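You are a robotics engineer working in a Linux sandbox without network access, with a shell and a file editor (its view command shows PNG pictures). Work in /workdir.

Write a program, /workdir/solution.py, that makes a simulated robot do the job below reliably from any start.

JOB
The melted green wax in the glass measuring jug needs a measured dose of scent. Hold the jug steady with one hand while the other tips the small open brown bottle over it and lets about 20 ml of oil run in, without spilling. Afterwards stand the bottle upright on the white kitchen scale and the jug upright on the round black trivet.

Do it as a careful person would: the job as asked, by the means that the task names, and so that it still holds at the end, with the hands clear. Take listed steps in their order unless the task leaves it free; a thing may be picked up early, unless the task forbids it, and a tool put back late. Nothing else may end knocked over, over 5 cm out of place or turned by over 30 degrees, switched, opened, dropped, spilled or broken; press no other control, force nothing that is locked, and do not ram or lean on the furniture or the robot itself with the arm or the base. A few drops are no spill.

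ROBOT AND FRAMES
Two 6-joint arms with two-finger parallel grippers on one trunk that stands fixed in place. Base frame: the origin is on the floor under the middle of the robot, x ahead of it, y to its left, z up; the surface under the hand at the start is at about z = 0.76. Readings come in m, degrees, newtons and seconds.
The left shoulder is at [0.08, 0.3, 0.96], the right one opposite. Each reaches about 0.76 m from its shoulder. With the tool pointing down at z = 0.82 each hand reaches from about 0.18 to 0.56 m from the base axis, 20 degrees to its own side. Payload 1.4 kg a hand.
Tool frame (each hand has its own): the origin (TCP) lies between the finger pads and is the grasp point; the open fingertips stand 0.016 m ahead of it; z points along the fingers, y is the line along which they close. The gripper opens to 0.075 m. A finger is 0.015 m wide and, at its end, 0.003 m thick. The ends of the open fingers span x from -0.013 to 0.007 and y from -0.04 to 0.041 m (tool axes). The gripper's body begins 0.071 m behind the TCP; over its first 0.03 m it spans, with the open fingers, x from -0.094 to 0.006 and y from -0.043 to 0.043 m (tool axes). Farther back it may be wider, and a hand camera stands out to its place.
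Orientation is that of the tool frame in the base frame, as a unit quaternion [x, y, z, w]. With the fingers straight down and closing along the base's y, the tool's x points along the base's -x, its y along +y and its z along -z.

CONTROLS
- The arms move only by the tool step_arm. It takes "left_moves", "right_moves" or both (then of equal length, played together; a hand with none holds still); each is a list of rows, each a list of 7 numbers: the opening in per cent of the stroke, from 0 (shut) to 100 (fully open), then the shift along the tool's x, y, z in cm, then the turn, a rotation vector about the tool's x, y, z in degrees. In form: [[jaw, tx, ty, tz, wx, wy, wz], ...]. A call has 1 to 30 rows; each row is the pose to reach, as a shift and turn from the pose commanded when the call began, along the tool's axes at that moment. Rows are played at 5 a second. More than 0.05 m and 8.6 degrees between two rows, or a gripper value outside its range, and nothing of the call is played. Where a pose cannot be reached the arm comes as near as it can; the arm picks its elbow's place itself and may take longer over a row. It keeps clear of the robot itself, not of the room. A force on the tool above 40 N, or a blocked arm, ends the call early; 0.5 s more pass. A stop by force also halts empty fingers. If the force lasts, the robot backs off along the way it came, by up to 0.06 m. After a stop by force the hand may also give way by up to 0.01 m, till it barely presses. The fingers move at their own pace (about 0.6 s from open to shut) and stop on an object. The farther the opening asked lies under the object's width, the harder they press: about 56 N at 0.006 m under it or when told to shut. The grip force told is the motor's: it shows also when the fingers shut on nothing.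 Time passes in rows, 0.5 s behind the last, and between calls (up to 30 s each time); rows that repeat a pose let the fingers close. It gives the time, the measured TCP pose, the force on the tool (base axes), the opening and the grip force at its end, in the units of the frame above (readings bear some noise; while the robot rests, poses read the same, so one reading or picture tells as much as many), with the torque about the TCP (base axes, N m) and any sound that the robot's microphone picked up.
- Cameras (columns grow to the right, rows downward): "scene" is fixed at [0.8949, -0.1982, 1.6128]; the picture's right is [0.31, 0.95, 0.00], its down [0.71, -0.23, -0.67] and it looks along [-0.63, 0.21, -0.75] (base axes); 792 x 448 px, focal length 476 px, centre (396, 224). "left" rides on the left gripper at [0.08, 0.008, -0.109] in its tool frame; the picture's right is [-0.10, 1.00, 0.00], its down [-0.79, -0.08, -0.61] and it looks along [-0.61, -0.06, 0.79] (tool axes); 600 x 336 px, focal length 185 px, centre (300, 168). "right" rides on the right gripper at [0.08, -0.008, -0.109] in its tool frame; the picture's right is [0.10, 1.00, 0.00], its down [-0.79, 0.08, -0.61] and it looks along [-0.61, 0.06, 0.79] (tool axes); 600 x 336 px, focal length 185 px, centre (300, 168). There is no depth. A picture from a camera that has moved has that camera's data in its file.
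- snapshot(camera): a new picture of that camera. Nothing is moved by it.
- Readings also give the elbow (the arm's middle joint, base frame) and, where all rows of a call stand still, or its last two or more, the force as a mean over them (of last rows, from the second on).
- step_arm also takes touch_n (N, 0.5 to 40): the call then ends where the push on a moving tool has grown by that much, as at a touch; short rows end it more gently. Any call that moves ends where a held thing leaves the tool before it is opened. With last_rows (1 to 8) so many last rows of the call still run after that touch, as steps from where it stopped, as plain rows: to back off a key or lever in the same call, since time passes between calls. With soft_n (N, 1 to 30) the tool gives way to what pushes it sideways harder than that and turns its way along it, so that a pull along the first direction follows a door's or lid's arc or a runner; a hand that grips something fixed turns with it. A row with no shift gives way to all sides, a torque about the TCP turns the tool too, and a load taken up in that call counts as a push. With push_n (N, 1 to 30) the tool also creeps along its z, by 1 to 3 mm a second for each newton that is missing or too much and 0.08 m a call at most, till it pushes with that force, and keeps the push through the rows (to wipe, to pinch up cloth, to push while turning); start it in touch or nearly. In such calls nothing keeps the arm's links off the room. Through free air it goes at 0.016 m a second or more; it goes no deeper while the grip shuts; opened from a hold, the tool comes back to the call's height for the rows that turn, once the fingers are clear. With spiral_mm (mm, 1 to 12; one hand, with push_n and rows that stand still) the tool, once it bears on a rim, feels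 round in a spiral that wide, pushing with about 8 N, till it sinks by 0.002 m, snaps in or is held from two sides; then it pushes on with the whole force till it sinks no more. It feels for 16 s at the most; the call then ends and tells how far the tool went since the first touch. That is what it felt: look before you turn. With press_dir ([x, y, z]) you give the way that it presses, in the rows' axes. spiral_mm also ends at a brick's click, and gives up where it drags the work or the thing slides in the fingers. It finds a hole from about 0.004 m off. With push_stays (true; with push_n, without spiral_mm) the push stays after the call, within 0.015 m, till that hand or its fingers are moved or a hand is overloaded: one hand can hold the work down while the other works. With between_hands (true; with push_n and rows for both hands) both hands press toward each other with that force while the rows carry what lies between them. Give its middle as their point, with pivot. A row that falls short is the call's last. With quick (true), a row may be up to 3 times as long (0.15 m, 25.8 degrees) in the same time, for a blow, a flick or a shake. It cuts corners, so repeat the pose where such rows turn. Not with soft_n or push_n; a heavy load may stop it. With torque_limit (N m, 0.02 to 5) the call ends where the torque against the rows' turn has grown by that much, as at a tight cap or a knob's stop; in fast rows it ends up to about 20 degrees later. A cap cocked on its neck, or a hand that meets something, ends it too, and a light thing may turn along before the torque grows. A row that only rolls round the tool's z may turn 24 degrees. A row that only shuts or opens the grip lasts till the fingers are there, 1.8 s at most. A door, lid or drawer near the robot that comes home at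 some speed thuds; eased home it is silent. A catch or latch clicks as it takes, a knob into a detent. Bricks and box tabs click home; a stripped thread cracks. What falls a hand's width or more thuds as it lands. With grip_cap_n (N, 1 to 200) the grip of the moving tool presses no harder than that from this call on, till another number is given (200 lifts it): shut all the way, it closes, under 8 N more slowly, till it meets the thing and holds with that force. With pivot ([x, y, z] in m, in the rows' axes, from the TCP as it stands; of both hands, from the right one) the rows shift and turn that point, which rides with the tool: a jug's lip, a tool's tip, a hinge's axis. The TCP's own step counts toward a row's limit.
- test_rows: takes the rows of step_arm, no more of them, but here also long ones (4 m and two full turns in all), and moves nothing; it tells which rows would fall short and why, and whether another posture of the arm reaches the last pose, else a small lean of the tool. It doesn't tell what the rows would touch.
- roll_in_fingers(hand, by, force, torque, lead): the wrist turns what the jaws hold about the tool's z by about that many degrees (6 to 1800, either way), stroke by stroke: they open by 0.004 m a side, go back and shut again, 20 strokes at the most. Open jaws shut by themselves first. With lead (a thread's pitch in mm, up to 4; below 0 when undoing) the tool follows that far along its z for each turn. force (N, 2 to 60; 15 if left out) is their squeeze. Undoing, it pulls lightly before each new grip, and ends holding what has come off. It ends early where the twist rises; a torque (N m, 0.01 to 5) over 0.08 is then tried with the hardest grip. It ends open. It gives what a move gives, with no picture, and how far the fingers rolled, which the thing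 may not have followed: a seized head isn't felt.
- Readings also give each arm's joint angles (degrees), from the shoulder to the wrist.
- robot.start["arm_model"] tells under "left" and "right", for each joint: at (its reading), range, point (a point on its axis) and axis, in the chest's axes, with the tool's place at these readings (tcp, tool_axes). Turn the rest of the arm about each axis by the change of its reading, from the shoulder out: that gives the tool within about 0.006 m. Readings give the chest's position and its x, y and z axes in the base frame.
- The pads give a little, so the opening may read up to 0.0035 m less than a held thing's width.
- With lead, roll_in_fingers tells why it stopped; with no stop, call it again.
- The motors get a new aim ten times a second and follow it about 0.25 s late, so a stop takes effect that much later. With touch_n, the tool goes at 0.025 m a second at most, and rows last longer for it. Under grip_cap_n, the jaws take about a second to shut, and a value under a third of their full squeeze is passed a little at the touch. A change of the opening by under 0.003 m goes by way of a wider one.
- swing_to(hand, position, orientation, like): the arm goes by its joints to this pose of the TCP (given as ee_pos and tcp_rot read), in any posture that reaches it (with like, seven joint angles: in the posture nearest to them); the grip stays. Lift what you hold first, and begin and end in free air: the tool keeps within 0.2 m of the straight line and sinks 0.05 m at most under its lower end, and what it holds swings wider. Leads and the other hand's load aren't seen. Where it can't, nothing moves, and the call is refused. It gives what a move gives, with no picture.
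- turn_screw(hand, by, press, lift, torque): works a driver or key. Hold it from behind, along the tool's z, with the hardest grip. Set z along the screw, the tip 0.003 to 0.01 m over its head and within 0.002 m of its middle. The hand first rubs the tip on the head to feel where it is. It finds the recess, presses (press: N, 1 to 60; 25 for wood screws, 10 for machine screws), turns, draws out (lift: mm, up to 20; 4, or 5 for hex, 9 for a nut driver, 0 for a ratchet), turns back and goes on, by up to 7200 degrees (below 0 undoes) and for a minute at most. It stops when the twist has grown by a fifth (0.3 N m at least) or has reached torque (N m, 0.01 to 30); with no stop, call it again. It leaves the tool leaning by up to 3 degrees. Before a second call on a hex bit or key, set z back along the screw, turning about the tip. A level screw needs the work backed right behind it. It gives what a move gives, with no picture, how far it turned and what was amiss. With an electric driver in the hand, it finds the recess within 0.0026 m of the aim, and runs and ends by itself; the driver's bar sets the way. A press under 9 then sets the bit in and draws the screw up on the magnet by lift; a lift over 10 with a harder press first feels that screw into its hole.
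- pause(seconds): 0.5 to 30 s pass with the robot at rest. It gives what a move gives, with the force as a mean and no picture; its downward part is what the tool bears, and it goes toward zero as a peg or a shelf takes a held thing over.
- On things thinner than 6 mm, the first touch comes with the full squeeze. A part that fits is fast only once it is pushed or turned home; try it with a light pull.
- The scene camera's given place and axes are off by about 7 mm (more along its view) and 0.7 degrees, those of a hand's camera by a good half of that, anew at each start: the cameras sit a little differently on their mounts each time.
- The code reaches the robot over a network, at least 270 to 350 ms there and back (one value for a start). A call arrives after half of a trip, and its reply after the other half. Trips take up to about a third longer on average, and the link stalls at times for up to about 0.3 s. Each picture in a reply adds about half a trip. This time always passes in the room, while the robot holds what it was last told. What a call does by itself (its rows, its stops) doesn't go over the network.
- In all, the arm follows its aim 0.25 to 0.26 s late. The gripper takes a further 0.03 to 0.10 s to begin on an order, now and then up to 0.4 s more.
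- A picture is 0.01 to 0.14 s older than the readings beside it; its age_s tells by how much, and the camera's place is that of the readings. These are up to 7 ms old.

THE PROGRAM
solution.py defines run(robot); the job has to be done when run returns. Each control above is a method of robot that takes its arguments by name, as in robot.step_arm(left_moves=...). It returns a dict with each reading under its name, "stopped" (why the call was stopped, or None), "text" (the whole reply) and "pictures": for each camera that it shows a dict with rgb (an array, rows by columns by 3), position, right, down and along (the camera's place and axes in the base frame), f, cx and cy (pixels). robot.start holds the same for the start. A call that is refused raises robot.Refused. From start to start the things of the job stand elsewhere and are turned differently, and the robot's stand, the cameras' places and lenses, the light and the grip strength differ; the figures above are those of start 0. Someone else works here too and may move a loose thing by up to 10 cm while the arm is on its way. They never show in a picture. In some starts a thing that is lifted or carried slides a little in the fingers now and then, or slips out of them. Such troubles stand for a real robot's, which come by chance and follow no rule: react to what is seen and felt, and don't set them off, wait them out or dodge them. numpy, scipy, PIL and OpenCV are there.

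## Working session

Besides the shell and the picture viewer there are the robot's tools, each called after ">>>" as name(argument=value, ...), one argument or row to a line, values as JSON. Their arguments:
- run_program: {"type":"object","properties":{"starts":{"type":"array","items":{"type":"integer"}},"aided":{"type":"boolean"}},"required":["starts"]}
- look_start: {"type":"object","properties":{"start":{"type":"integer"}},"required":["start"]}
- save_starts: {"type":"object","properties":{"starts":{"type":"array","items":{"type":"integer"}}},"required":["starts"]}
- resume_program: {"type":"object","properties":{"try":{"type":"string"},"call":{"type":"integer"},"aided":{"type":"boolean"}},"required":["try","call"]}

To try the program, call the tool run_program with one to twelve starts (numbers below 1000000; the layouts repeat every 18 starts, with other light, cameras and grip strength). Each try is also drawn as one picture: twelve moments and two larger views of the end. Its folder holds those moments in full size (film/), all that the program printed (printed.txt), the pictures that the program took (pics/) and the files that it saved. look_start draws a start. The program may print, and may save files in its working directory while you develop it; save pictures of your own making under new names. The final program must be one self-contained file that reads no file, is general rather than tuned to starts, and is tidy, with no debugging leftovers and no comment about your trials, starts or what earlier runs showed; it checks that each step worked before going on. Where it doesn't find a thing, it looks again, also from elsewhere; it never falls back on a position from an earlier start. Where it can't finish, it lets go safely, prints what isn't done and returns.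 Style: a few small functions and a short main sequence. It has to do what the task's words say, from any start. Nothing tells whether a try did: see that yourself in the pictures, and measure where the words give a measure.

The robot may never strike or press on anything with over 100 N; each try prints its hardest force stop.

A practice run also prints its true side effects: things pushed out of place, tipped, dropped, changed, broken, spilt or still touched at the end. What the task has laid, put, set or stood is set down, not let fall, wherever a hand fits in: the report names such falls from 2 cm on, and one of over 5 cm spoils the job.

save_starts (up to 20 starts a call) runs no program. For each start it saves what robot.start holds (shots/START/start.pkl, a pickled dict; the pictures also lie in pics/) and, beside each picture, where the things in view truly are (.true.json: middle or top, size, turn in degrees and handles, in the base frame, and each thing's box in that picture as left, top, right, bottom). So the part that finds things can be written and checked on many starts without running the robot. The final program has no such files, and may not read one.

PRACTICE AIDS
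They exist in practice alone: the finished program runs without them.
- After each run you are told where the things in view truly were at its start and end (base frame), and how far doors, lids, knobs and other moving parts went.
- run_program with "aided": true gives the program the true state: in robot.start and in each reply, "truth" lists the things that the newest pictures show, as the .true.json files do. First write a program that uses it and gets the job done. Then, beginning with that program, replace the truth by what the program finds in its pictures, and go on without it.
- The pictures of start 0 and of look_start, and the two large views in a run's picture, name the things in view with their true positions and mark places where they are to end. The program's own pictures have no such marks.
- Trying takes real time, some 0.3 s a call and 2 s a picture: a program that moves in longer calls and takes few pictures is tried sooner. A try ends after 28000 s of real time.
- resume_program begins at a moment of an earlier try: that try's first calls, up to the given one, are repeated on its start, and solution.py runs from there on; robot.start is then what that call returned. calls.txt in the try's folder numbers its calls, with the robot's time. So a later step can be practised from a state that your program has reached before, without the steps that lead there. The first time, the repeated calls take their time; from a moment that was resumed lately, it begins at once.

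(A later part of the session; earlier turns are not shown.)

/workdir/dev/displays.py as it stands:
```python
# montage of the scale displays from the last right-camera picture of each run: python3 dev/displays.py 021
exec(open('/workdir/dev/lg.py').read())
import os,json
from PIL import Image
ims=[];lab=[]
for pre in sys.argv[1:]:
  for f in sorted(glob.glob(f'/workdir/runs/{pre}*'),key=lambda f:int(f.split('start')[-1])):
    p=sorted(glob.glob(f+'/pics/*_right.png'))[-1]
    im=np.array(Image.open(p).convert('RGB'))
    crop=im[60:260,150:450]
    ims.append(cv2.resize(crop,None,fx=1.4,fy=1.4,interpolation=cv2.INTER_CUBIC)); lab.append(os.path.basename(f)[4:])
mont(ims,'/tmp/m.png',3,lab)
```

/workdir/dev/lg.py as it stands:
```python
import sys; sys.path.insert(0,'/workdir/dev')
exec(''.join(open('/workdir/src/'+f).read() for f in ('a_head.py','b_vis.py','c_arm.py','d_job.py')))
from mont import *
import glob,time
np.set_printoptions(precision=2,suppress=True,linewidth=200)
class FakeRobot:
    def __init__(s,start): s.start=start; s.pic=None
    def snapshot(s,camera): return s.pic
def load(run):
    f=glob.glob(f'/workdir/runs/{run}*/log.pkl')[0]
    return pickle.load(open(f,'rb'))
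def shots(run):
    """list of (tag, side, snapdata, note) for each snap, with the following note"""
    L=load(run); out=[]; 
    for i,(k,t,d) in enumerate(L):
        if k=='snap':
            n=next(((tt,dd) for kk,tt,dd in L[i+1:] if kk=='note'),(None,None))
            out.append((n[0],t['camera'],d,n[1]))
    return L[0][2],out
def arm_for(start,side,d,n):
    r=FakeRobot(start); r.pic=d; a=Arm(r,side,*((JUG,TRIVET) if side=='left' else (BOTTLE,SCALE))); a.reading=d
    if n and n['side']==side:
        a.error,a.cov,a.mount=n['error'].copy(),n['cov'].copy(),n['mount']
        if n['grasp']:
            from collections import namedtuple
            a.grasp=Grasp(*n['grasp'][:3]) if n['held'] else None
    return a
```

>>> run_program(
  starts=[1044,1045,1046,1047,1048,1049,1050,1051,1052,1053,1054,1055],
)

```text
start 1044: the program ran to its end; ended at 388 s after 317 calls; force stops 0; side effects: none; picture: runs/027_start1044/film.png
truly, at the start (base frame, m): glass measuring jug middle [0.379, 0.232, 0.809], turned -166.0 degrees; fragrance oil bottle middle [0.463, 0.037, 0.816], turned 53.0 degrees; kitchen scale pan top [0.448, -0.25, 0.778], turned -90.0 degrees; trivet top [0.325, -0.012, 0.778], turned 97.0 degrees; kitchen scale tare button middle [0.344, -0.305, 0.779], slid to -0.0 (shut 0.0, open 0.002); kitchen scale middle [0.43, -0.25, 0.769], turned -90.0 degrees; lid middle [0.38, -0.4, 0.768], turned -90.0 degrees; spoon rest middle [0.625, -0.42, 0.774], turned -6.0 degrees; candle lighter middle [0.295, -0.62, 0.774], turned -90.0 degrees; craft stick middle [0.62, 0.485, 0.761], turned -92.0 degrees; craft stick middle [0.632, 0.474, 0.761], turned -91.0 degrees; trivet middle [0.325, -0.012, 0.769], turned 97.0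 degrees; lighter button middle [0.295, -0.593, 0.79], slid to -0.0 (shut 0.0, open 0.004); craft stick middle [0.662, 0.469, 0.761], turned -88.0 degrees; craft stick middle [0.647, 0.491, 0.761], turned -90.0 degrees; sponge middle [0.375, -0.63, 0.776]
truly, at the end (base frame, m): glass measuring jug middle [0.335, -0.001, 0.827], turned -113.0 degrees; fragrance oil bottle middle [0.446, -0.249, 0.834], turned 23.0 degrees; kitchen scale pan top [0.448, -0.25, 0.778], turned -90.0 degrees; kitchen scale tare button middle [0.344, -0.305, 0.779], slid to -0.0 (shut 0.0, open 0.002); kitchen scale middle [0.43, -0.25, 0.769], turned -90.0 degrees; trivet middle [0.325, -0.012, 0.769], turned 97.0 degrees; lid middle [0.38, -0.4, 0.768], turned -90.0 degrees; candle lighter middle [0.295, -0.62, 0.774], turned -90.0 degrees; lighter button middle [0.295, -0.593, 0.79], slid to -0.0 (shut 0.0, open 0.004); spoon rest middle [0.625, -0.42, 0.774], turned -6.0 degrees; sponge middle [0.375, -0.63, 0.776]; wicked paper cup middle [0.646, -0.008, 0.804], turned -50.0 degrees; wicked paper cup middle [0.717, -0.099, 0.804], turned -65.0 degrees
truly, parts that move: kitchen scale tare button slides from 0 (shut) to 2 (open) mm: -0 at the start, -0 to -0 on the way, -0 at the end; lighter button slides from 0 (shut) to 4 (open) mm: -0 at the start, -0 to -0 on the way, -0 at the end

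start 1045: the program ran to its end; ended at 356 s after 272 calls; force stops 0; side effects: none; picture: runs/027_start1045/film.png
truly, at the start (base frame, m): glass measuring jug middle [0.413, 0.156, 0.809], turned -84.0 degrees; fragrance oil bottle middle [0.462, -0.169, 0.816], turned 118.0 degrees; kitchen scale pan top [0.548, -0.3, 0.778], turned -90.0 degrees; trivet top [0.445, -0.03, 0.778], turned -90.0 degrees; kitchen scale tare button middle [0.444, -0.355, 0.779], slid to -0.0 (shut 0.0, open 0.002); kitchen scale middle [0.53, -0.3, 0.769], turned -90.0 degrees; lid middle [0.48, -0.45, 0.768], turned -90.0 degrees; trivet middle [0.445, -0.03, 0.769], turned -90.0 degrees; candle lighter middle [0.395, -0.67, 0.774], turned -90.0 degrees; spoon middle [0.47, 0.62, 0.769], turned 5.0 degrees; lighter button middle [0.395, -0.643, 0.79], slid to -0.0 (shut 0.0, open 0.004); craft stick middle [0.72, 0.435, 0.761], turned -92.0 degrees; craft stick middle [0.732, 0.424, 0.761], turned -91.0 degrees; craft stick middle [0.747, 0.441, 0.761], turned -90.0 degrees; candle wick middle [0.718, -0.066, 0.828]; spoon rest middle [0.725, -0.47, 0.774], turned -6.0 degrees
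truly, at the end (base frame, m): glass measuring jug middle [0.459, -0.028, 0.827], turned -106.0 degrees; fragrance oil bottle middle [0.549, -0.303, 0.834], turned 105.0 degrees; kitchen scale pan top [0.548, -0.3, 0.778], turned -90.0 degrees; kitchen scale tare button middle [0.444, -0.355, 0.779], slid to -0.0 (shut 0.0, open 0.002); kitchen scale middle [0.53, -0.3, 0.769], turned -90.0 degrees; trivet middle [0.445, -0.03, 0.769], turned -90.0 degrees; lid middle [0.48, -0.45, 0.768], turned -90.0 degrees; candle wick middle [0.718, -0.066, 0.828]; candle lighter middle [0.395, -0.67, 0.774], turned -90.0 degrees; lighter button middle [0.395, -0.643, 0.79], slid to -0.0 (shut 0.0, open 0.004); spoon rest middle [0.725, -0.47, 0.774], turned -6.0 degrees; sponge middle [0.475, -0.68, 0.776]; wicked paper cup middle [0.787, 0.034, 0.804], turned -10.0 degrees; wicked paper cup middle [0.817, -0.149, 0.804], turned -65.0 degrees
truly, parts that move: kitchen scale tare button slides from 0 (shut) to 2 (open) mm: -0 at the start, -0 to -0 on the way, -0 at the end; lighter button slides from 0 (shut) to 4 (open) mm: -0 at the start, -0 to -0 on the way, -0 at the end

start 1046: the program ran to its end; ended at 374 s after 294 calls; force stops 0; side effects: none; picture: runs/027_start1046/film.png
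truly, at the start (base frame, m): glass measuring jug middle [0.431, 0.219, 0.809], turned -54.0 degrees; fragrance oil bottle middle [0.538, -0.176, 0.816], turned -159.0 degrees; kitchen scale pan top [0.498, -0.3, 0.778], turned -90.0 degrees; trivet top [0.454, -0.027, 0.778], turned -132.0 degrees; kitchen scale tare button middle [0.394, -0.355, 0.779], slid to -0.0 (shut 0.0, open 0.002); kitchen scale middle [0.48, -0.3, 0.769], turned -90.0 degrees; lid middle [0.43, -0.45, 0.768], turned -90.0 degrees; trivet middle [0.454, -0.027, 0.769], turned -132.0 degrees; craft stick middle [0.67, 0.435, 0.761], turned -92.0 degrees; craft stick middle [0.682, 0.424, 0.761], turned -91.0 degrees; spoon middle [0.42, 0.62, 0.769], turned 5.0 degrees; candle lighter middle [0.345, -0.67, 0.774], turned -90.0 degrees; craft stick middle [0.697, 0.441, 0.761], turned -90.0 degrees; lighter button middle [0.345, -0.643, 0.79], slid to -0.0 (shut 0.0, open 0.004); craft stick middle [0.712, 0.419, 0.761], turned -88.0 degrees; spoon rest middle [0.675, -0.47, 0.774], turned -6.0 degrees
truly, at the end (base frame, m): glass measuring jug middle [0.463, -0.011, 0.827], turned -104.0 degrees; fragrance oil bottle middle [0.482, -0.307, 0.834], turned -173.0 degrees; kitchen scale pan top [0.498, -0.3, 0.778], turned -90.0 degrees; trivet top [0.454, -0.027, 0.778], turned -132.0 degrees; kitchen scale tare button middle [0.394, -0.355, 0.779], slid to -0.0 (shut 0.0, open 0.002); kitchen scale middle [0.48, -0.3, 0.769], turned -90.0 degrees; trivet middle [0.454, -0.027, 0.769], turned -132.0 degrees; lid middle [0.43, -0.45, 0.768], turned -90.0 degrees; candle wick middle [0.668, -0.066, 0.828]; wicked paper cup middle [0.696, -0.058, 0.804], turned -50.0 degrees; candle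 lighter middle [0.345, -0.67, 0.774], turned -90.0 degrees; lighter button middle [0.345, -0.643, 0.79], slid to -0.0 (shut 0.0, open 0.004); wicked paper cup middle [0.737, 0.034, 0.804], turned -10.0 degrees; spoon rest middle [0.675, -0.47, 0.774], turned -6.0 degrees; sponge middle [0.425, -0.68, 0.776]; polka dot tray middle [0.753, -0.029, 0.78], turned -112.0 degrees
truly, parts that move: kitchen scale tare button slides from 0 (shut) to 2 (open) mm: -0 at the start, -0 to -0 on the way, -0 at the end; lighter button slides from 0 (shut) to 4 (open) mm: -0 at the start, -0 to -0 on the way, -0 at the end

start 1047: the program ran to its end; ended at 387 s after 292 calls; force stops 0; side effects: none; picture: runs/027_start1047/film.png
truly, at the start (base frame, m): glass measuring jug middle [0.521, 0.201, 0.809], turned 112.0 degrees; fragrance oil bottle middle [0.5, -0.168, 0.816], turned -151.0 degrees; kitchen scale pan top [0.548, -0.3, 0.778], turned -90.0 degrees; trivet top [0.459, -0.015, 0.778], turned -99.0 degrees; kitchen scale tare button middle [0.444, -0.355, 0.779], slid to -0.0 (shut 0.0, open 0.002); kitchen scale middle [0.53, -0.3, 0.769], turned -90.0 degrees; lid middle [0.48, -0.45, 0.768], turned -90.0 degrees; trivet middle [0.459, -0.015, 0.769], turned -99.0 degrees; candle lighter middle [0.395, -0.67, 0.774], turned -90.0 degrees; lighter button middle [0.395, -0.643, 0.79], slid to -0.0 (shut 0.0, open 0.004); spoon middle [0.47, 0.62, 0.769], turned 5.0 degrees; craft stick middle [0.72, 0.435, 0.761], turned -92.0 degrees; craft stick middle [0.732, 0.424, 0.761], turned -91.0 degrees; craft stick middle [0.747, 0.441, 0.761], turned -90.0 degrees; candle wick middle [0.718, -0.066, 0.828]; spoon rest middle [0.725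, -0.47, 0.774], turned -6.0 degrees
truly, at the end (base frame, m): glass measuring jug middle [0.469, 0.006, 0.827], turned -103.0 degrees; fragrance oil bottle middle [0.545, -0.3, 0.834], turned -166.0 degrees; kitchen scale pan top [0.548, -0.3, 0.778], turned -90.0 degrees; trivet top [0.459, -0.015, 0.778], turned -99.0 degrees; kitchen scale tare button middle [0.444, -0.355, 0.779], slid to -0.0 (shut 0.0, open 0.002); kitchen scale middle [0.53, -0.3, 0.769], turned -90.0 degrees; trivet middle [0.459, -0.015, 0.769], turned -99.0 degrees; lid middle [0.48, -0.45, 0.768], turned -90.0 degrees; candle lighter middle [0.395, -0.67, 0.774], turned -90.0 degrees; lighter button middle [0.395, -0.643, 0.79], slid to -0.0 (shut 0.0, open 0.004); candle wick middle [0.718, -0.066, 0.828]; spoon rest middle [0.725, -0.47, 0.774], turned -6.0 degrees; wicked paper cup middle [0.746, -0.058, 0.804], turned -50.0 degrees; sponge middle [0.475, -0.68, 0.776]; wicked paper cup middle [0.817, -0.149, 0.804], turned -65.0 degrees
truly, parts that move: kitchen scale tare button slides from 0 (shut) to 2 (open) mm: -0 at the start, -0 to -0 on the way, -0 at the end; lighter button slides from 0 (shut) to 4 (open) mm: -0 at the start, -0 to -0 on the way, -0 at the end

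start 1048: the program ran to its end; ended at 376 s after 316 calls; force stops 0; side effects: none; picture: runs/027_start1048/film.png
truly, at the start (base frame, m): glass measuring jug middle [0.469, 0.221, 0.809], turned -104.0 degrees; fragrance oil bottle middle [0.539, -0.09, 0.816], turned -85.0 degrees; kitchen scale pan top [0.498, -0.3, 0.778], turned -90.0 degrees; trivet top [0.395, -0.03, 0.778], turned -90.0 degrees; kitchen scale tare button middle [0.394, -0.355, 0.779], slid to -0.0 (shut 0.0, open 0.002); kitchen scale middle [0.48, -0.3, 0.769], turned -90.0 degrees; lid middle [0.43, -0.45, 0.768], turned -90.0 degrees; trivet middle [0.395, -0.03, 0.769], turned -90.0 degrees; craft stick middle [0.67, 0.435, 0.761], turned -92.0 degrees; craft stick middle [0.682, 0.424, 0.761], turned -91.0 degrees; candle lighter middle [0.345, -0.67, 0.774], turned -90.0 degrees; spoon middle [0.42, 0.62, 0.769], turned 5.0 degrees; craft stick middle [0.697, 0.441, 0.761], turned -90.0 degrees; spoon rest middle [0.675, -0.47, 0.774], turned -6.0 degrees; lighter button middle [0.345, -0.643, 0.79], slid to -0.0 (shut 0.0, open 0.004); candle wick middle [0.668, -0.066, 0.828]
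truly, at the end (base frame, m): glass measuring jug middle [0.408, -0.014, 0.827], turned -113.0 degrees; fragrance oil bottle middle [0.503, -0.298, 0.834], turned -104.0 degrees; kitchen scale pan top [0.498, -0.3, 0.778], turned -90.0 degrees; trivet top [0.395, -0.03, 0.778], turned -90.0 degrees; kitchen scale tare button middle [0.394, -0.355, 0.779], slid to -0.0 (shut 0.0, open 0.002); kitchen scale middle [0.48, -0.3, 0.769], turned -90.0 degrees; trivet middle [0.395, -0.03, 0.769], turned -90.0 degrees; lid middle [0.43, -0.45, 0.768], turned -90.0 degrees; candle lighter middle [0.345, -0.67, 0.774], turned -90.0 degrees; candle wick middle [0.668, -0.066, 0.828]; lighter button middle [0.345, -0.643, 0.79], slid to -0.0 (shut 0.0, open 0.004); spoon rest middle [0.675, -0.47, 0.774], turned -6.0 degrees; wicked paper cup middle [0.696, -0.058, 0.804], turned -50.0 degrees; sponge middle [0.425, -0.68, 0.776]; wicked paper cup middle [0.767, -0.149, 0.804], turned -65.0 degrees; wicked paper cup middle [0.737, 0.034, 0.804], turned -10.0 degrees
truly, parts that move: kitchen scale tare button slides from 0 (shut) to 2 (open) mm: -0 at the start, -0 to -0 on the way, -0 at the end; lighter button slides from 0 (shut) to 4 (open) mm: -0 at the start, -0 to -0 on the way, -0 at the end

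start 1049: the program ran to its end; ended at 413 s after 343 calls; force stops 0; side effects: none; picture: runs/027_start1049/film.png
truly, at the start (base frame, m): glass measuring jug middle [0.451, 0.332, 0.809], turned -87.0 degrees; fragrance oil bottle middle [0.472, 0.03, 0.816], turned -163.0 degrees; kitchen scale pan top [0.448, -0.25, 0.778], turned -90.0 degrees; trivet top [0.335, -0.059, 0.778], turned 87.0 degrees; kitchen scale tare button middle [0.344, -0.305, 0.779], slid to -0.0 (shut 0.0, open 0.002); kitchen scale middle [0.43, -0.25, 0.769], turned -90.0 degrees; lid middle [0.38, -0.4, 0.768], turned -90.0 degrees; trivet middle [0.335, -0.059, 0.769], turned 87.0 degrees; spoon rest middle [0.625, -0.42, 0.774], turned -6.0 degrees; candle lighter middle [0.295, -0.62, 0.774], turned -90.0 degrees; craft stick middle [0.662, 0.469, 0.761], turned -88.0 degrees; sponge middle [0.375, -0.63, 0.776]; candle wick middle [0.618, -0.016, 0.828]; wicked paper cup middle [0.687, 0.084, 0.804], turned -10.0 degrees; craft stick middle [0.687, 0.497, 0.761], turned -81.0 degrees; silicone spatula middle [0.64, -0.575, 0.764], turned -90.0 degrees
truly, at the end (base frame, m): glass measuring jug middle [0.349, -0.045, 0.827], turned -117.0 degrees; fragrance oil bottle middle [0.441, -0.253, 0.834], turned 172.0 degrees; kitchen scale pan top [0.448, -0.25, 0.778], turned -90.0 degrees; kitchen scale tare button middle [0.344, -0.305, 0.779], slid to -0.0 (shut 0.0, open 0.002); kitchen scale middle [0.43, -0.25, 0.769], turned -90.0 degrees; trivet middle [0.335, -0.059, 0.769], turned 87.0 degrees; lid middle [0.38, -0.4, 0.768], turned -90.0 degrees; candle wick middle [0.618, -0.016, 0.828]; candle lighter middle [0.295, -0.62, 0.774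], turned -90.0 degrees; lighter button middle [0.295, -0.593, 0.79], slid to -0.0 (shut 0.0, open 0.004); spoon rest middle [0.625, -0.42, 0.774], turned -6.0 degrees; wicked paper cup middle [0.646, -0.008, 0.804], turned -50.0 degrees; sponge middle [0.375, -0.63, 0.776]; candle wick middle [0.698, 0.056, 0.836]; wicked paper cup middle [0.687, 0.084, 0.804], turned -10.0 degrees; wicked paper cup middle [0.717, -0.099, 0.804], turned -65.0 degrees
truly, parts that move: kitchen scale tare button slides from 0 (shut) to 2 (open) mm: -0 at the start, -0 to -0 on the way, -0 at the end; lighter button slides from 0 (shut) to 4 (open) mm: -0 at the start, -0 to -0 on the way, -0 at the end

start 1050: the program ran to its end; ended at 396 s after 304 calls; force stops 0; side effects: none; picture: runs/027_start1050/film.png
truly, at the start (base frame, m): glass measuring jug middle [0.532, 0.2, 0.809], turned 91.0 degrees; fragrance oil bottle middle [0.47, -0.158, 0.816], turned -105.0 degrees; kitchen scale pan top [0.548, -0.3, 0.778], turned -90.0 degrees; trivet top [0.463, -0.02, 0.778], turned -85.0 degrees; kitchen scale tare button middle [0.444, -0.355, 0.779], slid to -0.0 (shut 0.0, open 0.002); kitchen scale middle [0.53, -0.3, 0.769], turned -90.0 degrees; lid middle [0.48, -0.45, 0.768], turned -90.0 degrees; trivet middle [0.463, -0.02, 0.769], turned -85.0 degrees; candle lighter middle [0.395, -0.67, 0.774], turned -90.0 degrees; lighter button middle [0.395, -0.643, 0.79], slid to -0.0 (shut 0.0, open 0.004); spoon middle [0.47, 0.62, 0.769], turned 5.0 degrees; craft stick middle [0.72, 0.435, 0.761], turned -92.0 degrees; craft stick middle [0.732, 0.424, 0.761], turned -91.0 degrees; craft stick middle [0.747, 0.441, 0.761], turned -90.0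 degrees; spoon rest middle [0.725, -0.47, 0.774], turned -6.0 degrees; candle wick middle [0.718, -0.066, 0.828]
truly, at the end (base frame, m): glass measuring jug middle [0.471, -0.012, 0.827], turned -102.0 degrees; fragrance oil bottle middle [0.542, -0.307, 0.834], turned -126.0 degrees; kitchen scale pan top [0.548, -0.3, 0.778], turned -90.0 degrees; kitchen scale tare button middle [0.444, -0.355, 0.779], slid to -0.0 (shut 0.0, open 0.002); kitchen scale middle [0.53, -0.3, 0.769], turned -90.0 degrees; trivet middle [0.463, -0.02, 0.769], turned -85.0 degrees; lid middle [0.48, -0.45, 0.768], turned -90.0 degrees; candle lighter middle [0.395, -0.67, 0.774], turned -90.0 degrees; lighter button middle [0.395, -0.643, 0.79], slid to -0.0 (shut 0.0, open 0.004); candle wick middle [0.718, -0.066, 0.828]; spoon rest middle [0.725, -0.47, 0.774], turned -6.0 degrees; sponge middle [0.475, -0.68, 0.776]; wicked paper cup middle [0.746, -0.058, 0.804], turned -50.0 degrees; wicked paper cup middle [0.787, 0.034, 0.804], turned -10.0 degrees; wicked paper cup middle [0.817, -0.149, 0.804], turned -65.0 degrees
truly, parts that move: kitchen scale tare button slides from 0 (shut) to 2 (open) mm: -0 at the start, -0 to -0 on the way, -0 at the end; lighter button slides from 0 (shut) to 4 (open) mm: -0 at the start, -0 to -0 on the way, -0 at the end

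start 1051: the program ran to its end; ended at 358 s after 289 calls; force stops 0; side effects: none; picture: runs/027_start1051/film.png
truly, at the start (base frame, m): glass measuring jug middle [0.467, 0.265, 0.809], turned -64.0 degrees; fragrance oil bottle middle [0.452, -0.173, 0.816], turned -77.0 degrees; kitchen scale pan top [0.498, -0.3, 0.778], turned -90.0 degrees; trivet top [0.427, 0.007, 0.778], turned 155.0 degrees; kitchen scale tare button middle [0.394, -0.355, 0.779], slid to -0.0 (shut 0.0, open 0.002); kitchen scale middle [0.48, -0.3, 0.769], turned -90.0 degrees; lid middle [0.43, -0.45, 0.768], turned -90.0 degrees; trivet middle [0.427, 0.007, 0.769], turned 155.0 degrees; craft stick middle [0.67, 0.435, 0.761], turned -92.0 degrees; craft stick middle [0.682, 0.424, 0.761], turned -91.0 degrees; spoon middle [0.42, 0.62, 0.769], turned 5.0 degrees; candle lighter middle [0.345, -0.67, 0.774], turned -90.0 degrees; craft stick middle [0.697, 0.441, 0.761], turned -90.0 degrees; spoon rest middle [0.675, -0.47, 0.774], turned -6.0 degrees; craft stick middle [0.712, 0.419, 0.761], turned -88.0 degrees; candle wick middle [0.668, -0.066, 0.828]
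truly, at the end (base frame, m): glass measuring jug middle [0.434, 0.023, 0.827], turned -103.0 degrees; fragrance oil bottle middle [0.501, -0.293, 0.834], turned -96.0 degrees; kitchen scale pan top [0.498, -0.3, 0.778], turned -90.0 degrees; trivet top [0.427, 0.007, 0.778], turned 155.0 degrees; kitchen scale tare button middle [0.394, -0.355, 0.779], slid to -0.0 (shut 0.0, open 0.002); kitchen scale middle [0.48, -0.3, 0.769], turned -90.0 degrees; trivet middle [0.427, 0.007, 0.769], turned 155.0 degrees; lid middle [0.43, -0.45, 0.768], turned -90.0 degrees; candle lighter middle [0.345, -0.67, 0.774], turned -90.0 degrees; candle wick middle [0.668, -0.066, 0.828]; lighter button middle [0.345, -0.643, 0.79], slid to -0.0 (shut 0.0, open 0.004); spoon rest middle [0.675, -0.47, 0.774], turned -6.0 degrees; wicked paper cup middle [0.696, -0.058, 0.804], turned -50.0 degrees; sponge middle [0.425, -0.68, 0.776]; wicked paper cup middle [0.737, 0.034, 0.804], turned -10.0 degrees; wicked paper cup middle [0.767, -0.149, 0.804], turned -65.0 degrees
truly, parts that move: kitchen scale tare button slides from 0 (shut) to 2 (open) mm: -0 at the start, -0 to -0 on the way, -0 at the end; lighter button slides from 0 (shut) to 4 (open) mm: -0 at the start, -0 to -0 on the way, -0 at the end

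start 1052: the program ran to its end; ended at 374 s after 290 calls; force stops 0; side effects: none; picture: runs/027_start1052/film.png
truly, at the start (base frame, m): glass measuring jug middle [0.506, 0.228, 0.809], turned 5.0 degrees; fragrance oil bottle middle [0.565, -0.051, 0.816], turned -102.0 degrees; kitchen scale pan top [0.548, -0.25, 0.778], turned -90.0 degrees; trivet top [0.426, -0.002, 0.778], turned -14.0 degrees; kitchen scale tare button middle [0.444, -0.305, 0.779], slid to -0.0 (shut 0.0, open 0.002); lid middle [0.48, -0.4, 0.768], turned -90.0 degrees; kitchen scale middle [0.53, -0.25, 0.769], turned -90.0 degrees; candle lighter middle [0.395, -0.62, 0.774], turned -90.0 degrees; lighter button middle [0.395, -0.593, 0.79], slid to -0.0 (shut 0.0, open 0.004); trivet middle [0.426, -0.002, 0.769], turned -14.0 degrees; sponge middle [0.475, -0.63, 0.776]; spoon rest middle [0.725, -0.42, 0.774], turned -6.0 degrees; craft stick middle [0.72, 0.485, 0.761], turned -92.0 degrees; craft stick middle [0.732, 0.474, 0.761], turned -91.0 degrees; spoon middle [0.47, 0.67, 0.769], turned 5.0 degrees; craft stick middle [0.747, 0.491, 0.761], turned -90.0 degrees
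truly, at the end (base frame, m): glass measuring jug middle [0.436, 0.015, 0.827], turned -102.0 degrees; fragrance oil bottle middle [0.544, -0.253, 0.834], turned -124.0 degrees; kitchen scale pan top [0.548, -0.25, 0.778], turned -90.0 degrees; trivet top [0.426, -0.002, 0.778], turned -14.0 degrees; kitchen scale tare button middle [0.444, -0.305, 0.779], slid to -0.0 (shut 0.0, open 0.002); kitchen scale middle [0.53, -0.25, 0.769], turned -90.0 degrees; trivet middle [0.426, -0.002, 0.769], turned -14.0 degrees; lid middle [0.48, -0.4, 0.768], turned -90.0 degrees; candle lighter middle [0.395, -0.62, 0.774], turned -90.0 degrees; lighter button middle [0.395, -0.593, 0.79], slid to -0.0 (shut 0.0, open 0.004); spoon rest middle [0.725, -0.42, 0.774], turned -6.0 degrees; candle wick middle [0.718, -0.016, 0.828]; sponge middle [0.475, -0.63, 0.776]; wicked paper cup middle [0.746, -0.008, 0.804], turned -50.0 degrees; wicked paper cup middle [0.817, -0.099, 0.804], turned -65.0 degrees
truly, parts that move: kitchen scale tare button slides from 0 (shut) to 2 (open) mm: -0 at the start, -0 to -0 on the way, -0 at the end; lighter button slides from 0 (shut) to 4 (open) mm: -0 at the start, -0 to -0 on the way, -0 at the end

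start 1053: the program ran to its end; ended at 376 s after 293 calls; force stops 0; side effects: none; picture: runs/027_start1053/film.png
truly, at the start (base frame, m): glass measuring jug middle [0.473, 0.207, 0.809], turned -54.0 degrees; fragrance oil bottle middle [0.528, 0.076, 0.816], turned 5.0 degrees; kitchen scale pan top [0.498, -0.2, 0.778], turned -90.0 degrees; trivet top [0.384, 0.005, 0.778], turned 94.0 degrees; kitchen scale tare button middle [0.394, -0.255, 0.779], slid to -0.0 (shut 0.0, open 0.002); lid middle [0.43, -0.35, 0.768], turned -90.0 degrees; kitchen scale middle [0.48, -0.2, 0.769], turned -90.0 degrees; candle lighter middle [0.345, -0.57, 0.774], turned -90.0 degrees; lighter button middle [0.345, -0.543, 0.79], slid to -0.0 (shut 0.0, open 0.004); sponge middle [0.425, -0.58, 0.776]; trivet middle [0.384, 0.005, 0.769], turned 94.0 degrees; spoon rest middle [0.675, -0.37, 0.774], turned -6.0 degrees; silicone spatula middle [0.69, -0.525, 0.764], turned -90.0 degrees; craft stick middle [0.67, 0.535, 0.761], turned -92.0 degrees; candle wick middle [0.668, 0.034, 0.828]; craft stick middle [0.682, 0.524, 0.761], turned -91.0 degrees
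truly, at the end (base frame, m): glass measuring jug middle [0.388, 0.026, 0.827], turned -106.0 degrees; fragrance oil bottle middle [0.491, -0.204, 0.834], turned -23.0 degrees; kitchen scale pan top [0.498, -0.2, 0.778], turned -90.0 degrees; kitchen scale tare button middle [0.394, -0.255, 0.779], slid to -0.0 (shut 0.0, open 0.002); kitchen scale middle [0.48, -0.2, 0.769], turned -90.0 degrees; trivet middle [0.384, 0.005, 0.769], turned 94.0 degrees; lid middle [0.43, -0.35, 0.768], turned -90.0 degrees; candle lighter middle [0.345, -0.57, 0.774], turned -90.0 degrees; lighter button middle [0.345, -0.543, 0.79], slid to -0.0 (shut 0.0, open 0.004); candle wick middle [0.668, 0.034, 0.828]; spoon rest middle [0.675, -0.37, 0.774], turned -6.0 degrees; sponge middle [0.425, -0.58, 0.776]; wicked paper cup middle [0.696, 0.042, 0.804], turned -50.0 degrees; candle wick middle [0.748, 0.106, 0.836]; wicked paper cup middle [0.767, -0.049, 0.804], turned -65.0 degrees
truly, parts that move: kitchen scale tare button slides from 0 (shut) to 2 (open) mm: -0 at the start, -0 to -0 on the way, -0 at the end; lighter button slides from 0 (shut) to 4 (open) mm: -0 at the start, -0 to -0 on the way, -0 at the end

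start 1054: the program ran to its end; ended at 418 s after 322 calls; force stops 0; side effects: none; picture: runs/027_start1054/film.png
truly, at the start (base frame, m): glass measuring jug middle [0.411, 0.253, 0.809], turned -142.0 degrees; fragrance oil bottle middle [0.468, 0.027, 0.816], turned 125.0 degrees; kitchen scale pan top [0.448, -0.25, 0.778], turned -90.0 degrees; trivet top [0.345, 0.02, 0.778], turned -90.0 degrees; kitchen scale tare button middle [0.344, -0.305, 0.779], slid to -0.0 (shut 0.0, open 0.002); kitchen scale middle [0.43, -0.25, 0.769], turned -90.0 degrees; lid middle [0.38, -0.4, 0.768], turned -90.0 degrees; spoon rest middle [0.625, -0.42, 0.774], turned -6.0 degrees; trivet middle [0.345, 0.02, 0.769], turned -90.0 degrees; candle lighter middle [0.295, -0.62, 0.774], turned -90.0 degrees; craft stick middle [0.62, 0.485, 0.761], turned -92.0 degrees; craft stick middle [0.632, 0.474, 0.761], turned -91.0 degrees; lighter button middle [0.295, -0.593, 0.79], slid to -0.0 (shut 0.0, open 0.004); craft stick middle [0.662, 0.469, 0.761], turned -88.0 degrees; craft stick middle [0.647, 0.491, 0.761], turned -90.0 degrees; sponge middle [0.375, -0.63, 0.776]
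truly, at the end (base frame, m): glass measuring jug middle [0.353, 0.016, 0.827], turned -109.0 degrees; fragrance oil bottle middle [0.434, -0.254, 0.834], turned 85.0 degrees; kitchen scale pan top [0.448, -0.25, 0.778], turned -90.0 degrees; kitchen scale tare button middle [0.344, -0.305, 0.779], slid to -0.0 (shut 0.0, open 0.002); kitchen scale middle [0.43, -0.25, 0.769], turned -90.0 degrees; trivet middle [0.345, 0.02, 0.769], turned -90.0 degrees; lid middle [0.38, -0.4, 0.768], turned -90.0 degrees; candle lighter middle [0.295, -0.62, 0.774], turned -90.0 degrees; lighter button middle [0.295, -0.593, 0.79], slid to -0.0 (shut 0.0, open 0.004); spoon rest middle [0.625, -0.42, 0.774], turned -6.0 degrees; wicked paper cup middle [0.646, -0.008, 0.804], turned -50.0 degrees; sponge middle [0.375, -0.63, 0.776]; candle wick middle [0.698, 0.056, 0.836]; wicked paper cup middle [0.687, 0.084, 0.804], turned -10.0 degrees
truly, parts that move: kitchen scale tare button slides from 0 (shut) to 2 (open) mm: -0 at the start, -0 to -0 on the way, -0 at the end; lighter button slides from 0 (shut) to 4 (open) mm: -0 at the start, -0 to -0 on the way, -0 at the end

start 1055: the program ran to its end; ended at 318 s after 247 calls; force stops 0; side effects: none; picture: runs/027_start1055/film.png
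truly, at the start (base frame, m): glass measuring jug middle [0.453, 0.213, 0.809], turned -81.0 degrees; fragrance oil bottle middle [0.424, -0.11, 0.816], turned -116.0 degrees; kitchen scale pan top [0.498, -0.25, 0.778], turned -90.0 degrees; trivet top [0.461, 0.021, 0.778], turned -6.0 degrees; kitchen scale tare button middle [0.394, -0.305, 0.779], slid to -0.0 (shut 0.0, open 0.002); kitchen scale middle [0.48, -0.25, 0.769], turned -90.0 degrees; lid middle [0.43, -0.4, 0.768], turned -90.0 degrees; candle lighter middle [0.345, -0.62, 0.774], turned -90.0 degrees; trivet middle [0.461, 0.021, 0.769], turned -6.0 degrees; lighter button middle [0.345, -0.593, 0.79], slid to -0.0 (shut 0.0, open 0.004); spoon rest middle [0.675, -0.42, 0.774], turned -6.0 degrees; sponge middle [0.425, -0.63, 0.776]; craft stick middle [0.67, 0.485, 0.761], turned -92.0 degrees; craft stick middle [0.682, 0.474, 0.761], turned -91.0 degrees; craft stick middle [0.697, 0.491, 0.761], turned -90.0 degrees; craft stick middle [0.712, 0.469, 0.761], turned -88.0 degrees
truly, at the end (base frame, m): glass measuring jug middle [0.463, 0.038, 0.827], turned -95.0 degrees; fragrance oil bottle middle [0.493, -0.246, 0.834], turned -138.0 degrees; kitchen scale pan top [0.498, -0.25, 0.778], turned -90.0 degrees; trivet top [0.461, 0.021, 0.778], turned -6.0 degrees; kitchen scale tare button middle [0.394, -0.305, 0.779], slid to -0.0 (shut 0.0, open 0.002); kitchen scale middle [0.48, -0.25, 0.769], turned -90.0 degrees; trivet middle [0.461, 0.021, 0.769], turned -6.0 degrees; lid middle [0.43, -0.4, 0.768], turned -90.0 degrees; candle wick middle [0.668, -0.016, 0.828]; candle lighter middle [0.345, -0.62, 0.774], turned -90.0 degrees; wicked paper cup middle [0.696, -0.008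, 0.804], turned -50.0 degrees; lighter button middle [0.345, -0.593, 0.79], slid to -0.0 (shut 0.0, open 0.004); spoon rest middle [0.675, -0.42, 0.774], turned -6.0 degrees; wicked paper cup middle [0.737, 0.084, 0.804], turned -10.0 degrees; sponge middle [0.425, -0.63, 0.776]; polka dot tray middle [0.753, 0.021, 0.78], turned -112.0 degrees
truly, parts that move: kitchen scale tare button slides from 0 (shut) to 2 (open) mm: -0 at the start, -0 to -0 on the way, -0 at the end; lighter button slides from 0 (shut) to 4 (open) mm: -0 at the start, -0 to -0 on the way, -0 at the end
```

```bash
cd /workdir && for d in runs/027_*; do echo "== $d: $(cat $d/printed.txt | tr '\n' '|')"; done; python3 dev/displays.py 027
```

```text
== runs/027_start1044: 
== runs/027_start1045: 
== runs/027_start1046: 
== runs/027_start1047: 
== runs/027_start1048: 
== runs/027_start1049: 
== runs/027_start1050: 
== runs/027_start1051: 
== runs/027_start1052: 
== runs/027_start1053: 
== runs/027_start1054: 
== runs/027_start1055: 
```

View /tmp/m.png

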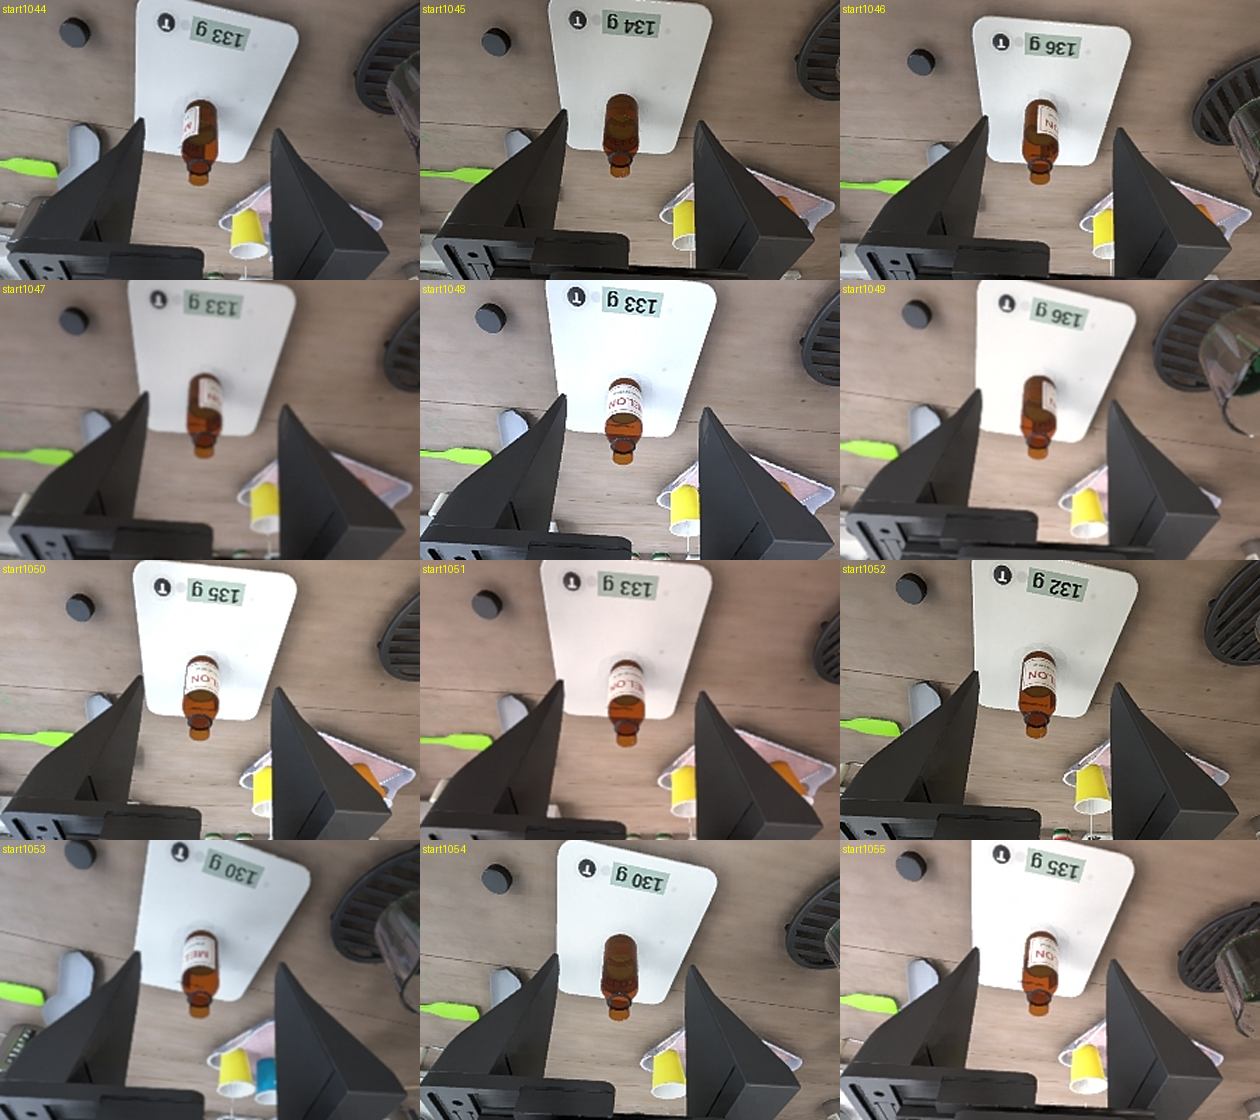

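```bash
cd /workdir
cp /tmp/m.png dev/displays_027.png; ls runs/027_start1053 src; sed -n 195,260p runs/027_start1053/calls.txt | cut -c1-260; cat dev/build.py; cat src/z_dev.py; cat dev/lg.py
```

```text
runs/027_start1053:
calls.txt
film
film.png
pics
printed.txt
solution.py

src:
a_head.py
b_vis.py
c_arm.py
d_job.py
z_dev.py
195 242.8 s step_arm
196 243.8 s step_arm
197 244.1 s snapshot
198 245.7 s step_arm
199 246.7 s step_arm
200 247.1 s snapshot
201 248.6 s step_arm
202 249.7 s step_arm
203 250.1 s snapshot
204 251.7 s step_arm
205 252.8 s step_arm
206 253.1 s snapshot
207 254.6 s step_arm
208 255.7 s step_arm
209 256.1 s snapshot
210 257.5 s step_arm
211 258.6 s step_arm
212 258.9 s snapshot
213 260.5 s step_arm
214 261.5 s step_arm
215 261.9 s snapshot
216 265.4 s step_arm
217 266.4 s step_arm
218 266.8 s snapshot
219 268.2 s step_arm
220 269.3 s step_arm
221 269.6 s snapshot
222 271.0 s step_arm
223 272.1 s step_arm
224 272.5 s snapshot
225 274.0 s step_arm
226 275.1 s step_arm
227 275.4 s snapshot
228 276.9 s step_arm
229 278.0 s step_arm
230 278.3 s snapshot
231 279.8 s step_arm
232 280.8 s step_arm
233 281.2 s snapshot
234 287.3 s step_arm
235 294.1 s step_arm
236 297.0 s step_arm
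237 297.4 s snapshot
238 300.9 s step_arm
239 302.0 s step_arm
240 302.3 s snapshot
241 302.9 s snapshot
242 306.4 s step_arm
243 307.5 s step_arm
244 307.8 s snapshot
245 308.4 s snapshot
246 311.9 s step_arm
247 312.9 s step_arm
248 313.3 s snapshot
249 313.9 s snapshot
250 317.4 s step_arm
251 318.5 s step_arm
252 318.9 s snapshot
253 319.6 s snapshot
254 322.7 s step_arm
255 323.7 s step_arm
256 324.0 s snapshot
257 324.6 s snapshot
258 326.1 s step_arm
259 327.2 s step_arm
260 327.6 s snapshot
import sys
parts=['a_head.py','b_vis.py','c_arm.py','d_job.py']
s=''.join(open('/workdir/src/'+f).read() for f in parts).rstrip()+'\n'
for extra in sys.argv[1:]: s+=open('/workdir/'+extra).read()
open('/workdir/solution.py','w').write(s)
print(len(s.split('\n')),'lines; too long:',[i+1 for i,l in enumerate(s.split('\n')) if len(l)>120][:5] if len(sys.argv)==1 else '-')


# ---- DEV ONLY
import pickle, traceback, sys
LOG = []
TRUTH = {}
class Spy:
    def __init__(self, robot):
        self.robot, self.start, self.Refused = robot, robot.start, robot.Refused
        self.last = robot.start; self.take(robot.start); LOG.append(('start', None, robot.start))
    def take(self, reply):
        for t in reply.get('truth') or []:
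            if 'centre' not in t: continue
            c = np.array(t['centre'], float); y = t.get('yaw', 0); n = t['name']
            if n == 'glass measuring jug': TRUTH['jug'] = np.r_[c + 0.02 * toward(y) - 0.049 * UP, wrapped(y + 180), t.get('tilt', 0)]
            if n == 'trivet': TRUTH['trivet'] = np.r_[c - 0.009 * UP, 0, 0]
            if n == 'kitchen scale': TRUTH['scale'] = np.r_[c - 0.009 * UP, wrapped(y + 90), 0]
            if n == 'fragrance oil bottle': TRUTH['bottle'] = np.r_[c - 0.0565 * UP, 0, t.get('tilt', 0)]
    def step_arm(self, **k):
        self.last = self.robot.step_arm(**k); LOG.append(('step', k, {a: b for a, b in self.last.items() if a != 'truth'})); return self.last
    def snapshot(self, **k):
        r = self.robot.snapshot(**k); self.take(r); LOG.append(('snap', k, {**self.last, **r, 'truth0': {a: b.copy() for a, b in TRUTH.items()}})); return r
TEXT = []
def note(tag, arm, found, extra=''):
    LOG.append(('note', tag, dict(side=arm.side, error=arm.error.copy(), cov=arm.cov.copy(), mount=arm.mount, found={k: v.copy() for k, v in found.items()}, grasp=arm.grasp and tuple(arm.grasp), held=arm.grasp and arm.load.name, truth=dict(TRUTH))))
    with np.printoptions(precision=0, suppress=True, linewidth=200):
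        TEXT.append(' '.join(['%5.1f #%d %s %-12s' % (arm.robot.last['time_s'], sum(l[0] == 'snap' for l in LOG) - 1, arm.side[0], tag), 'w%.1f' % (1000 * arm.width), extra,
              *['| %s z%.0f' % (n, 1000 * (p[2] - TABLE)) + (' off %s t%.0f' % ((p[:3] - TRUTH[n][:3]) * 1000, TRUTH[n][4]) + (' az%+.0f' % wrapped(p[3] - TRUTH[n][3]) if n == 'jug' else '') if n in TRUTH else '') for n, p in found.items()]]))
def _wrap(owner, name, after):
    f = getattr(owner, name) if owner else globals()[name]
    def g(*a, **k):
        who = sys._getframe(1).f_code.co_name
        if who == 'see_again': who = sys._getframe(2).f_code.co_name
        try: r = f(*a, **k)
        except Exception as e:
            if owner: TEXT.append('   !! %s in %s/%s' % (e, who, name))
            raise
        after(who, r, *a); return r
    setattr(owner, name, g) if owner else globals().__setitem__(name, g)
_wrap(Arm, 'locate', lambda who, r, arm, *a: note(who, arm, r))
_wrap(Arm, 'take', lambda who, r, arm, place: note('take', arm, {arm.load.name: arm.place_of_held()}, 'F%.0f tcp %s' % (arm.reading[arm.side + '_grasp_force'], np.round(-1000 * arm.grasp.offset @ arm.grasp.axes))))
ARMS = {}
_wrap(Arm, '__init__', lambda who, r, arm, robot, side, *a: ARMS.__setitem__(side, arm))
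_wrap(Arm, 'check_grip', lambda who, r, arm: note('grip/' + who[:6], arm, {arm.load.name: arm.place_of_held()}, 'tilt %.1f pitch %.0f grip %.0f' % (arm.tilt_of_held(), np.degrees(np.arccos(-arm.grasp.axes[2, 2])), -1000 * (arm.grasp.offset @ arm.grasp.axes)[2]) + (' btilt %.2f (%s) ml %.1f' % (ARMS['right'].tilt_of_held(), TRUTH.get('bottle', [0] * 5)[4], ARMS['right'].poured) if ARMS['right'].grasp and ARMS['right'].tilt_of_held() > 60 else '')))
_watch = Arm.watch_stand
def watch(arm):
    before, first = arm.seen[arm.stand.name].copy(), arm.scene_offset is None
    _watch(arm)
    if (first and arm.scene_offset is not None) or apart(before, arm.seen[arm.stand.name]) > 0:
        note('WATCH', arm, {arm.stand.name: arm.seen[arm.stand.name]}, 'offset %s moved %.0f' % (np.round(arm.scene_offset[:2] * 1000), 1000 * apart(before, arm.seen[arm.stand.name])))
Arm.watch_stand = watch
_wrap(None, 'find_jug', lambda who, r, arm: note('HANDLE', arm, {'jug': r}))
_let_go = let_go
def let_go(arm):
    if arm.grasp:
        if TRUTH: arm.robot.snapshot(camera=arm.side)
        note('release', arm, {arm.load.name: arm.place_of_held()}, 'Fz %.1f' % arm.reading[arm.side + '_force'][2])
    _let_go(arm)
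_run = run
def run(robot):
    try:
        _run(Spy(robot))
    finally:
        pickle.dump(LOG, open('log.pkl', 'wb')); open('notes.txt', 'w').write('\n'.join(TEXT) + '\n')
import sys; sys.path.insert(0,'/workdir/dev')
exec(''.join(open('/workdir/src/'+f).read() for f in ('a_head.py','b_vis.py','c_arm.py','d_job.py')))
from mont import *
import glob,time
np.set_printoptions(precision=2,suppress=True,linewidth=200)
class FakeRobot:
    def __init__(s,start): s.start=start; s.pic=None
    def snapshot(s,camera): return s.pic
def load(run):
    f=glob.glob(f'/workdir/runs/{run}*/log.pkl')[0]
    return pickle.load(open(f,'rb'))
def shots(run):
    """list of (tag, side, snapdata, note) for each snap, with the following note"""
    L=load(run); out=[]; 
    for i,(k,t,d) in enumerate(L):
        if k=='snap':
            n=next(((tt,dd) for kk,tt,dd in L[i+1:] if kk=='note'),(None,None))
            out.append((n[0],t['camera'],d,n[1]))
    return L[0][2],out
def arm_for(start,side,d,n):
    r=FakeRobot(start); r.pic=d; a=Arm(r,side,*((JUG,TRIVET) if side=='left' else (BOTTLE,SCALE))); a.reading=d
    if n and n['side']==side:
        a.error,a.cov,a.mount=n['error'].copy(),n['cov'].copy(),n['mount']
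        if n['grasp']:
            from collections import namedtuple
            a.grasp=Grasp(*n['grasp'][:3]) if n['held'] else None
    return a
```

```bash
cd /workdir && for f in steps onset pourpics splash z_empty; do echo "=== $f"; cat dev/$f.py; done; cat $(ls runs/027_start1053/pics/*_left.json | tail -8 | head -1)
```

```text
=== steps
exec(open('/workdir/dev/lg.py').read())
run,t0,t1=sys.argv[1],float(sys.argv[2]),float(sys.argv[3])
for k,t,d in load(run):
    if k=='step' and t0<=d['time_s']<=t1:
        side='left' if 'left_moves' in t else 'right'; m=np.array(t[side+'_moves'])
        extra=[l for l in d['text'].split('\n') if not l.startswith(('left_','right_','time_s','chest','left joints','right joints'))]
        print(d['time_s'],side[0],len(m),m[-1],d[side+'_ee_pos'],'w',d[side+'_grip_width'],d[side+'_grasp_force'],'F',d[side+'_force'],'T',d[side+'_wrist_torque'],d['stopped'],extra)
=== onset
exec(open('/workdir/dev/lg.py').read())
import os
G=eval(sys.argv[1])
for run,g in G.items():
    L=pickle.load(open(f'/workdir/runs/{run}/log.pkl','rb')); start=L[0][2]; last={}; prev=None; out=[]; rows=[]
    for i,(k,t,d) in enumerate(L):
        if k=='snap': snap=d
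        if k=='step' and 'right_moves' in t: rs=d
        if k=='note':
            last[d['side']]=d
            if t=='grip/let_ru':
                a=arm_for(start,'left',snap,d); v=a.view(); (p,ax),(off,inner,_)=a.pose(),a.grasp
                v.at,v.axes=((v.at-p)@ax-off)@inner,v.axes@ax@inner
                b=arm_for(start,'right',rs,last['right']); b2=arm_for(start,'right',snap,last['right'])
                rows.append((b.tilt_of_held(),b2.tilt_of_held(),snap['truth0']['bottle'][4],v.specks(prev) if prev else 0)); prev=v
    R=np.array(rows); lag=np.mean(R[-18:,1]-R[-18:,2]); f=np.argmax(R[:,3]>=30)
    fin=arm_for(start,'right',next(d for k,t,d in L if k=='step' and len(t.get('right_moves',[]))==25 and not np.any(np.array(t['right_moves'])[:,1:])),last['right'])
    print(run,g,'lag %.1f'%lag,' '.join('%.1f:%d'%(r[1]-lag,r[3]) for r in R[f-2:]),'| creep %.2f'%np.mean(R[:,1]-R[:,0]))
=== pourpics
# python3 dev/pourpics.py RUN first last [scale] -> montage of the left pictures
exec(open('/workdir/dev/lg.py').read())
import os
from PIL import Image
run,a,b=sys.argv[1],int(sys.argv[2]),int(sys.argv[3]); s=float(sys.argv[4]) if len(sys.argv)>4 else 1.5
ims=[];lab=[]
for p in sorted(glob.glob(f'/workdir/runs/{run}/pics/*_left.png')):
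    n=int(os.path.basename(p)[:3])
    if a<=n<=b:
        im=np.array(Image.open(p).convert('RGB'))[60:260,200:400]
        ims.append(cv2.resize(im,None,fx=s,fy=s,interpolation=cv2.INTER_CUBIC)); lab.append(str(n))
mont(ims,'/tmp/m.png',int(1400/(200*s)),lab)
print(lab)
=== splash
exec(open('/workdir/dev/lg.py').read())
import os
ims=[];lab=[]
for f in sorted(sum((glob.glob(f'/workdir/runs/{r}*') for r in sys.argv[1:]),[]),key=lambda f:int(f.split('start')[-1])):
  run=os.path.basename(f); L=load(run); start=L[0][2]; out=[]; prev=None; crops=[]
  for i,(k,t,d) in enumerate(L):
    if k=='snap': snap=d
    if k=='note' and d['side']=='left' and t.startswith(('grip/let_ru',)):
        a=arm_for(start,'left',snap,d); a.play=lambda *x,**k:0; v=a.check_grip()
        if prev is not None:
            now,before=(w.rgb.mean(2)/w.table_colour.mean() for w in (v,prev)); near=np.ones((5,5))
            change=np.maximum(now-cv2.dilate(before,near),cv2.erode(before,near)-now)
            wax=v.cover(rings((WAX_RADIUS-.005,WAX_HEIGHT)))*v.cover(rings((RIM_RADIUS-.009,RIM_HEIGHT)))
            out.append('%s%d/%d'%('',np.sum(change*wax>.1),100*(change*wax).max()))
        c=v.project(WAX_HEIGHT*UP).astype(int); crops.append((t,v.rgb[c[1]-40:c[1]+40,c[0]-50:c[0]+50].astype(np.uint8)))
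        prev=v
  print(run,*out[-24:])
  j=max([j for j,(t,c) in enumerate(crops) if j and out[j-1][0]=='0' and j<len(crops)-3],default=0)
  row=[c for t,c in crops[max(0,j-2):j+6]]
  if row: ims.append(cv2.resize(np.hstack(row),None,fx=1.5,fy=1.5)); lab.append(run)
mont(ims,'/tmp/m.png',1,lab)
=== z_empty

# ---- DEV: empty the bottle, to weigh its oil
def let_run(left, right, jug):
    left.check_grip()
    for tilt in range(78, 125, 3):
        right.follow([pour_pose(right, jug, tilt)], 0.05)
        right.play(np.zeros((15, 6)))
        left.check_grip()
    right.play(np.zeros((30, 6))); right.play(np.zeros((30, 6)))
    left.check_grip()
    right.poured = 20
{"position": [0.4079, 0.103, 1.0155], "right": [-0.9332, 0.3569, -0.0416], "down": [0.3584, 0.9159, -0.1809], "along": [-0.0265, -0.1837, -0.9826], "f": 185.3, "cx": 300.0, "cy": 168.0, "age_s": 0.13}
```

```bash
cd /workdir
cp -r src dev/src_v4 && python3 dev/build.py src/z_dev.py
```

```text
968 lines; too long: -
```

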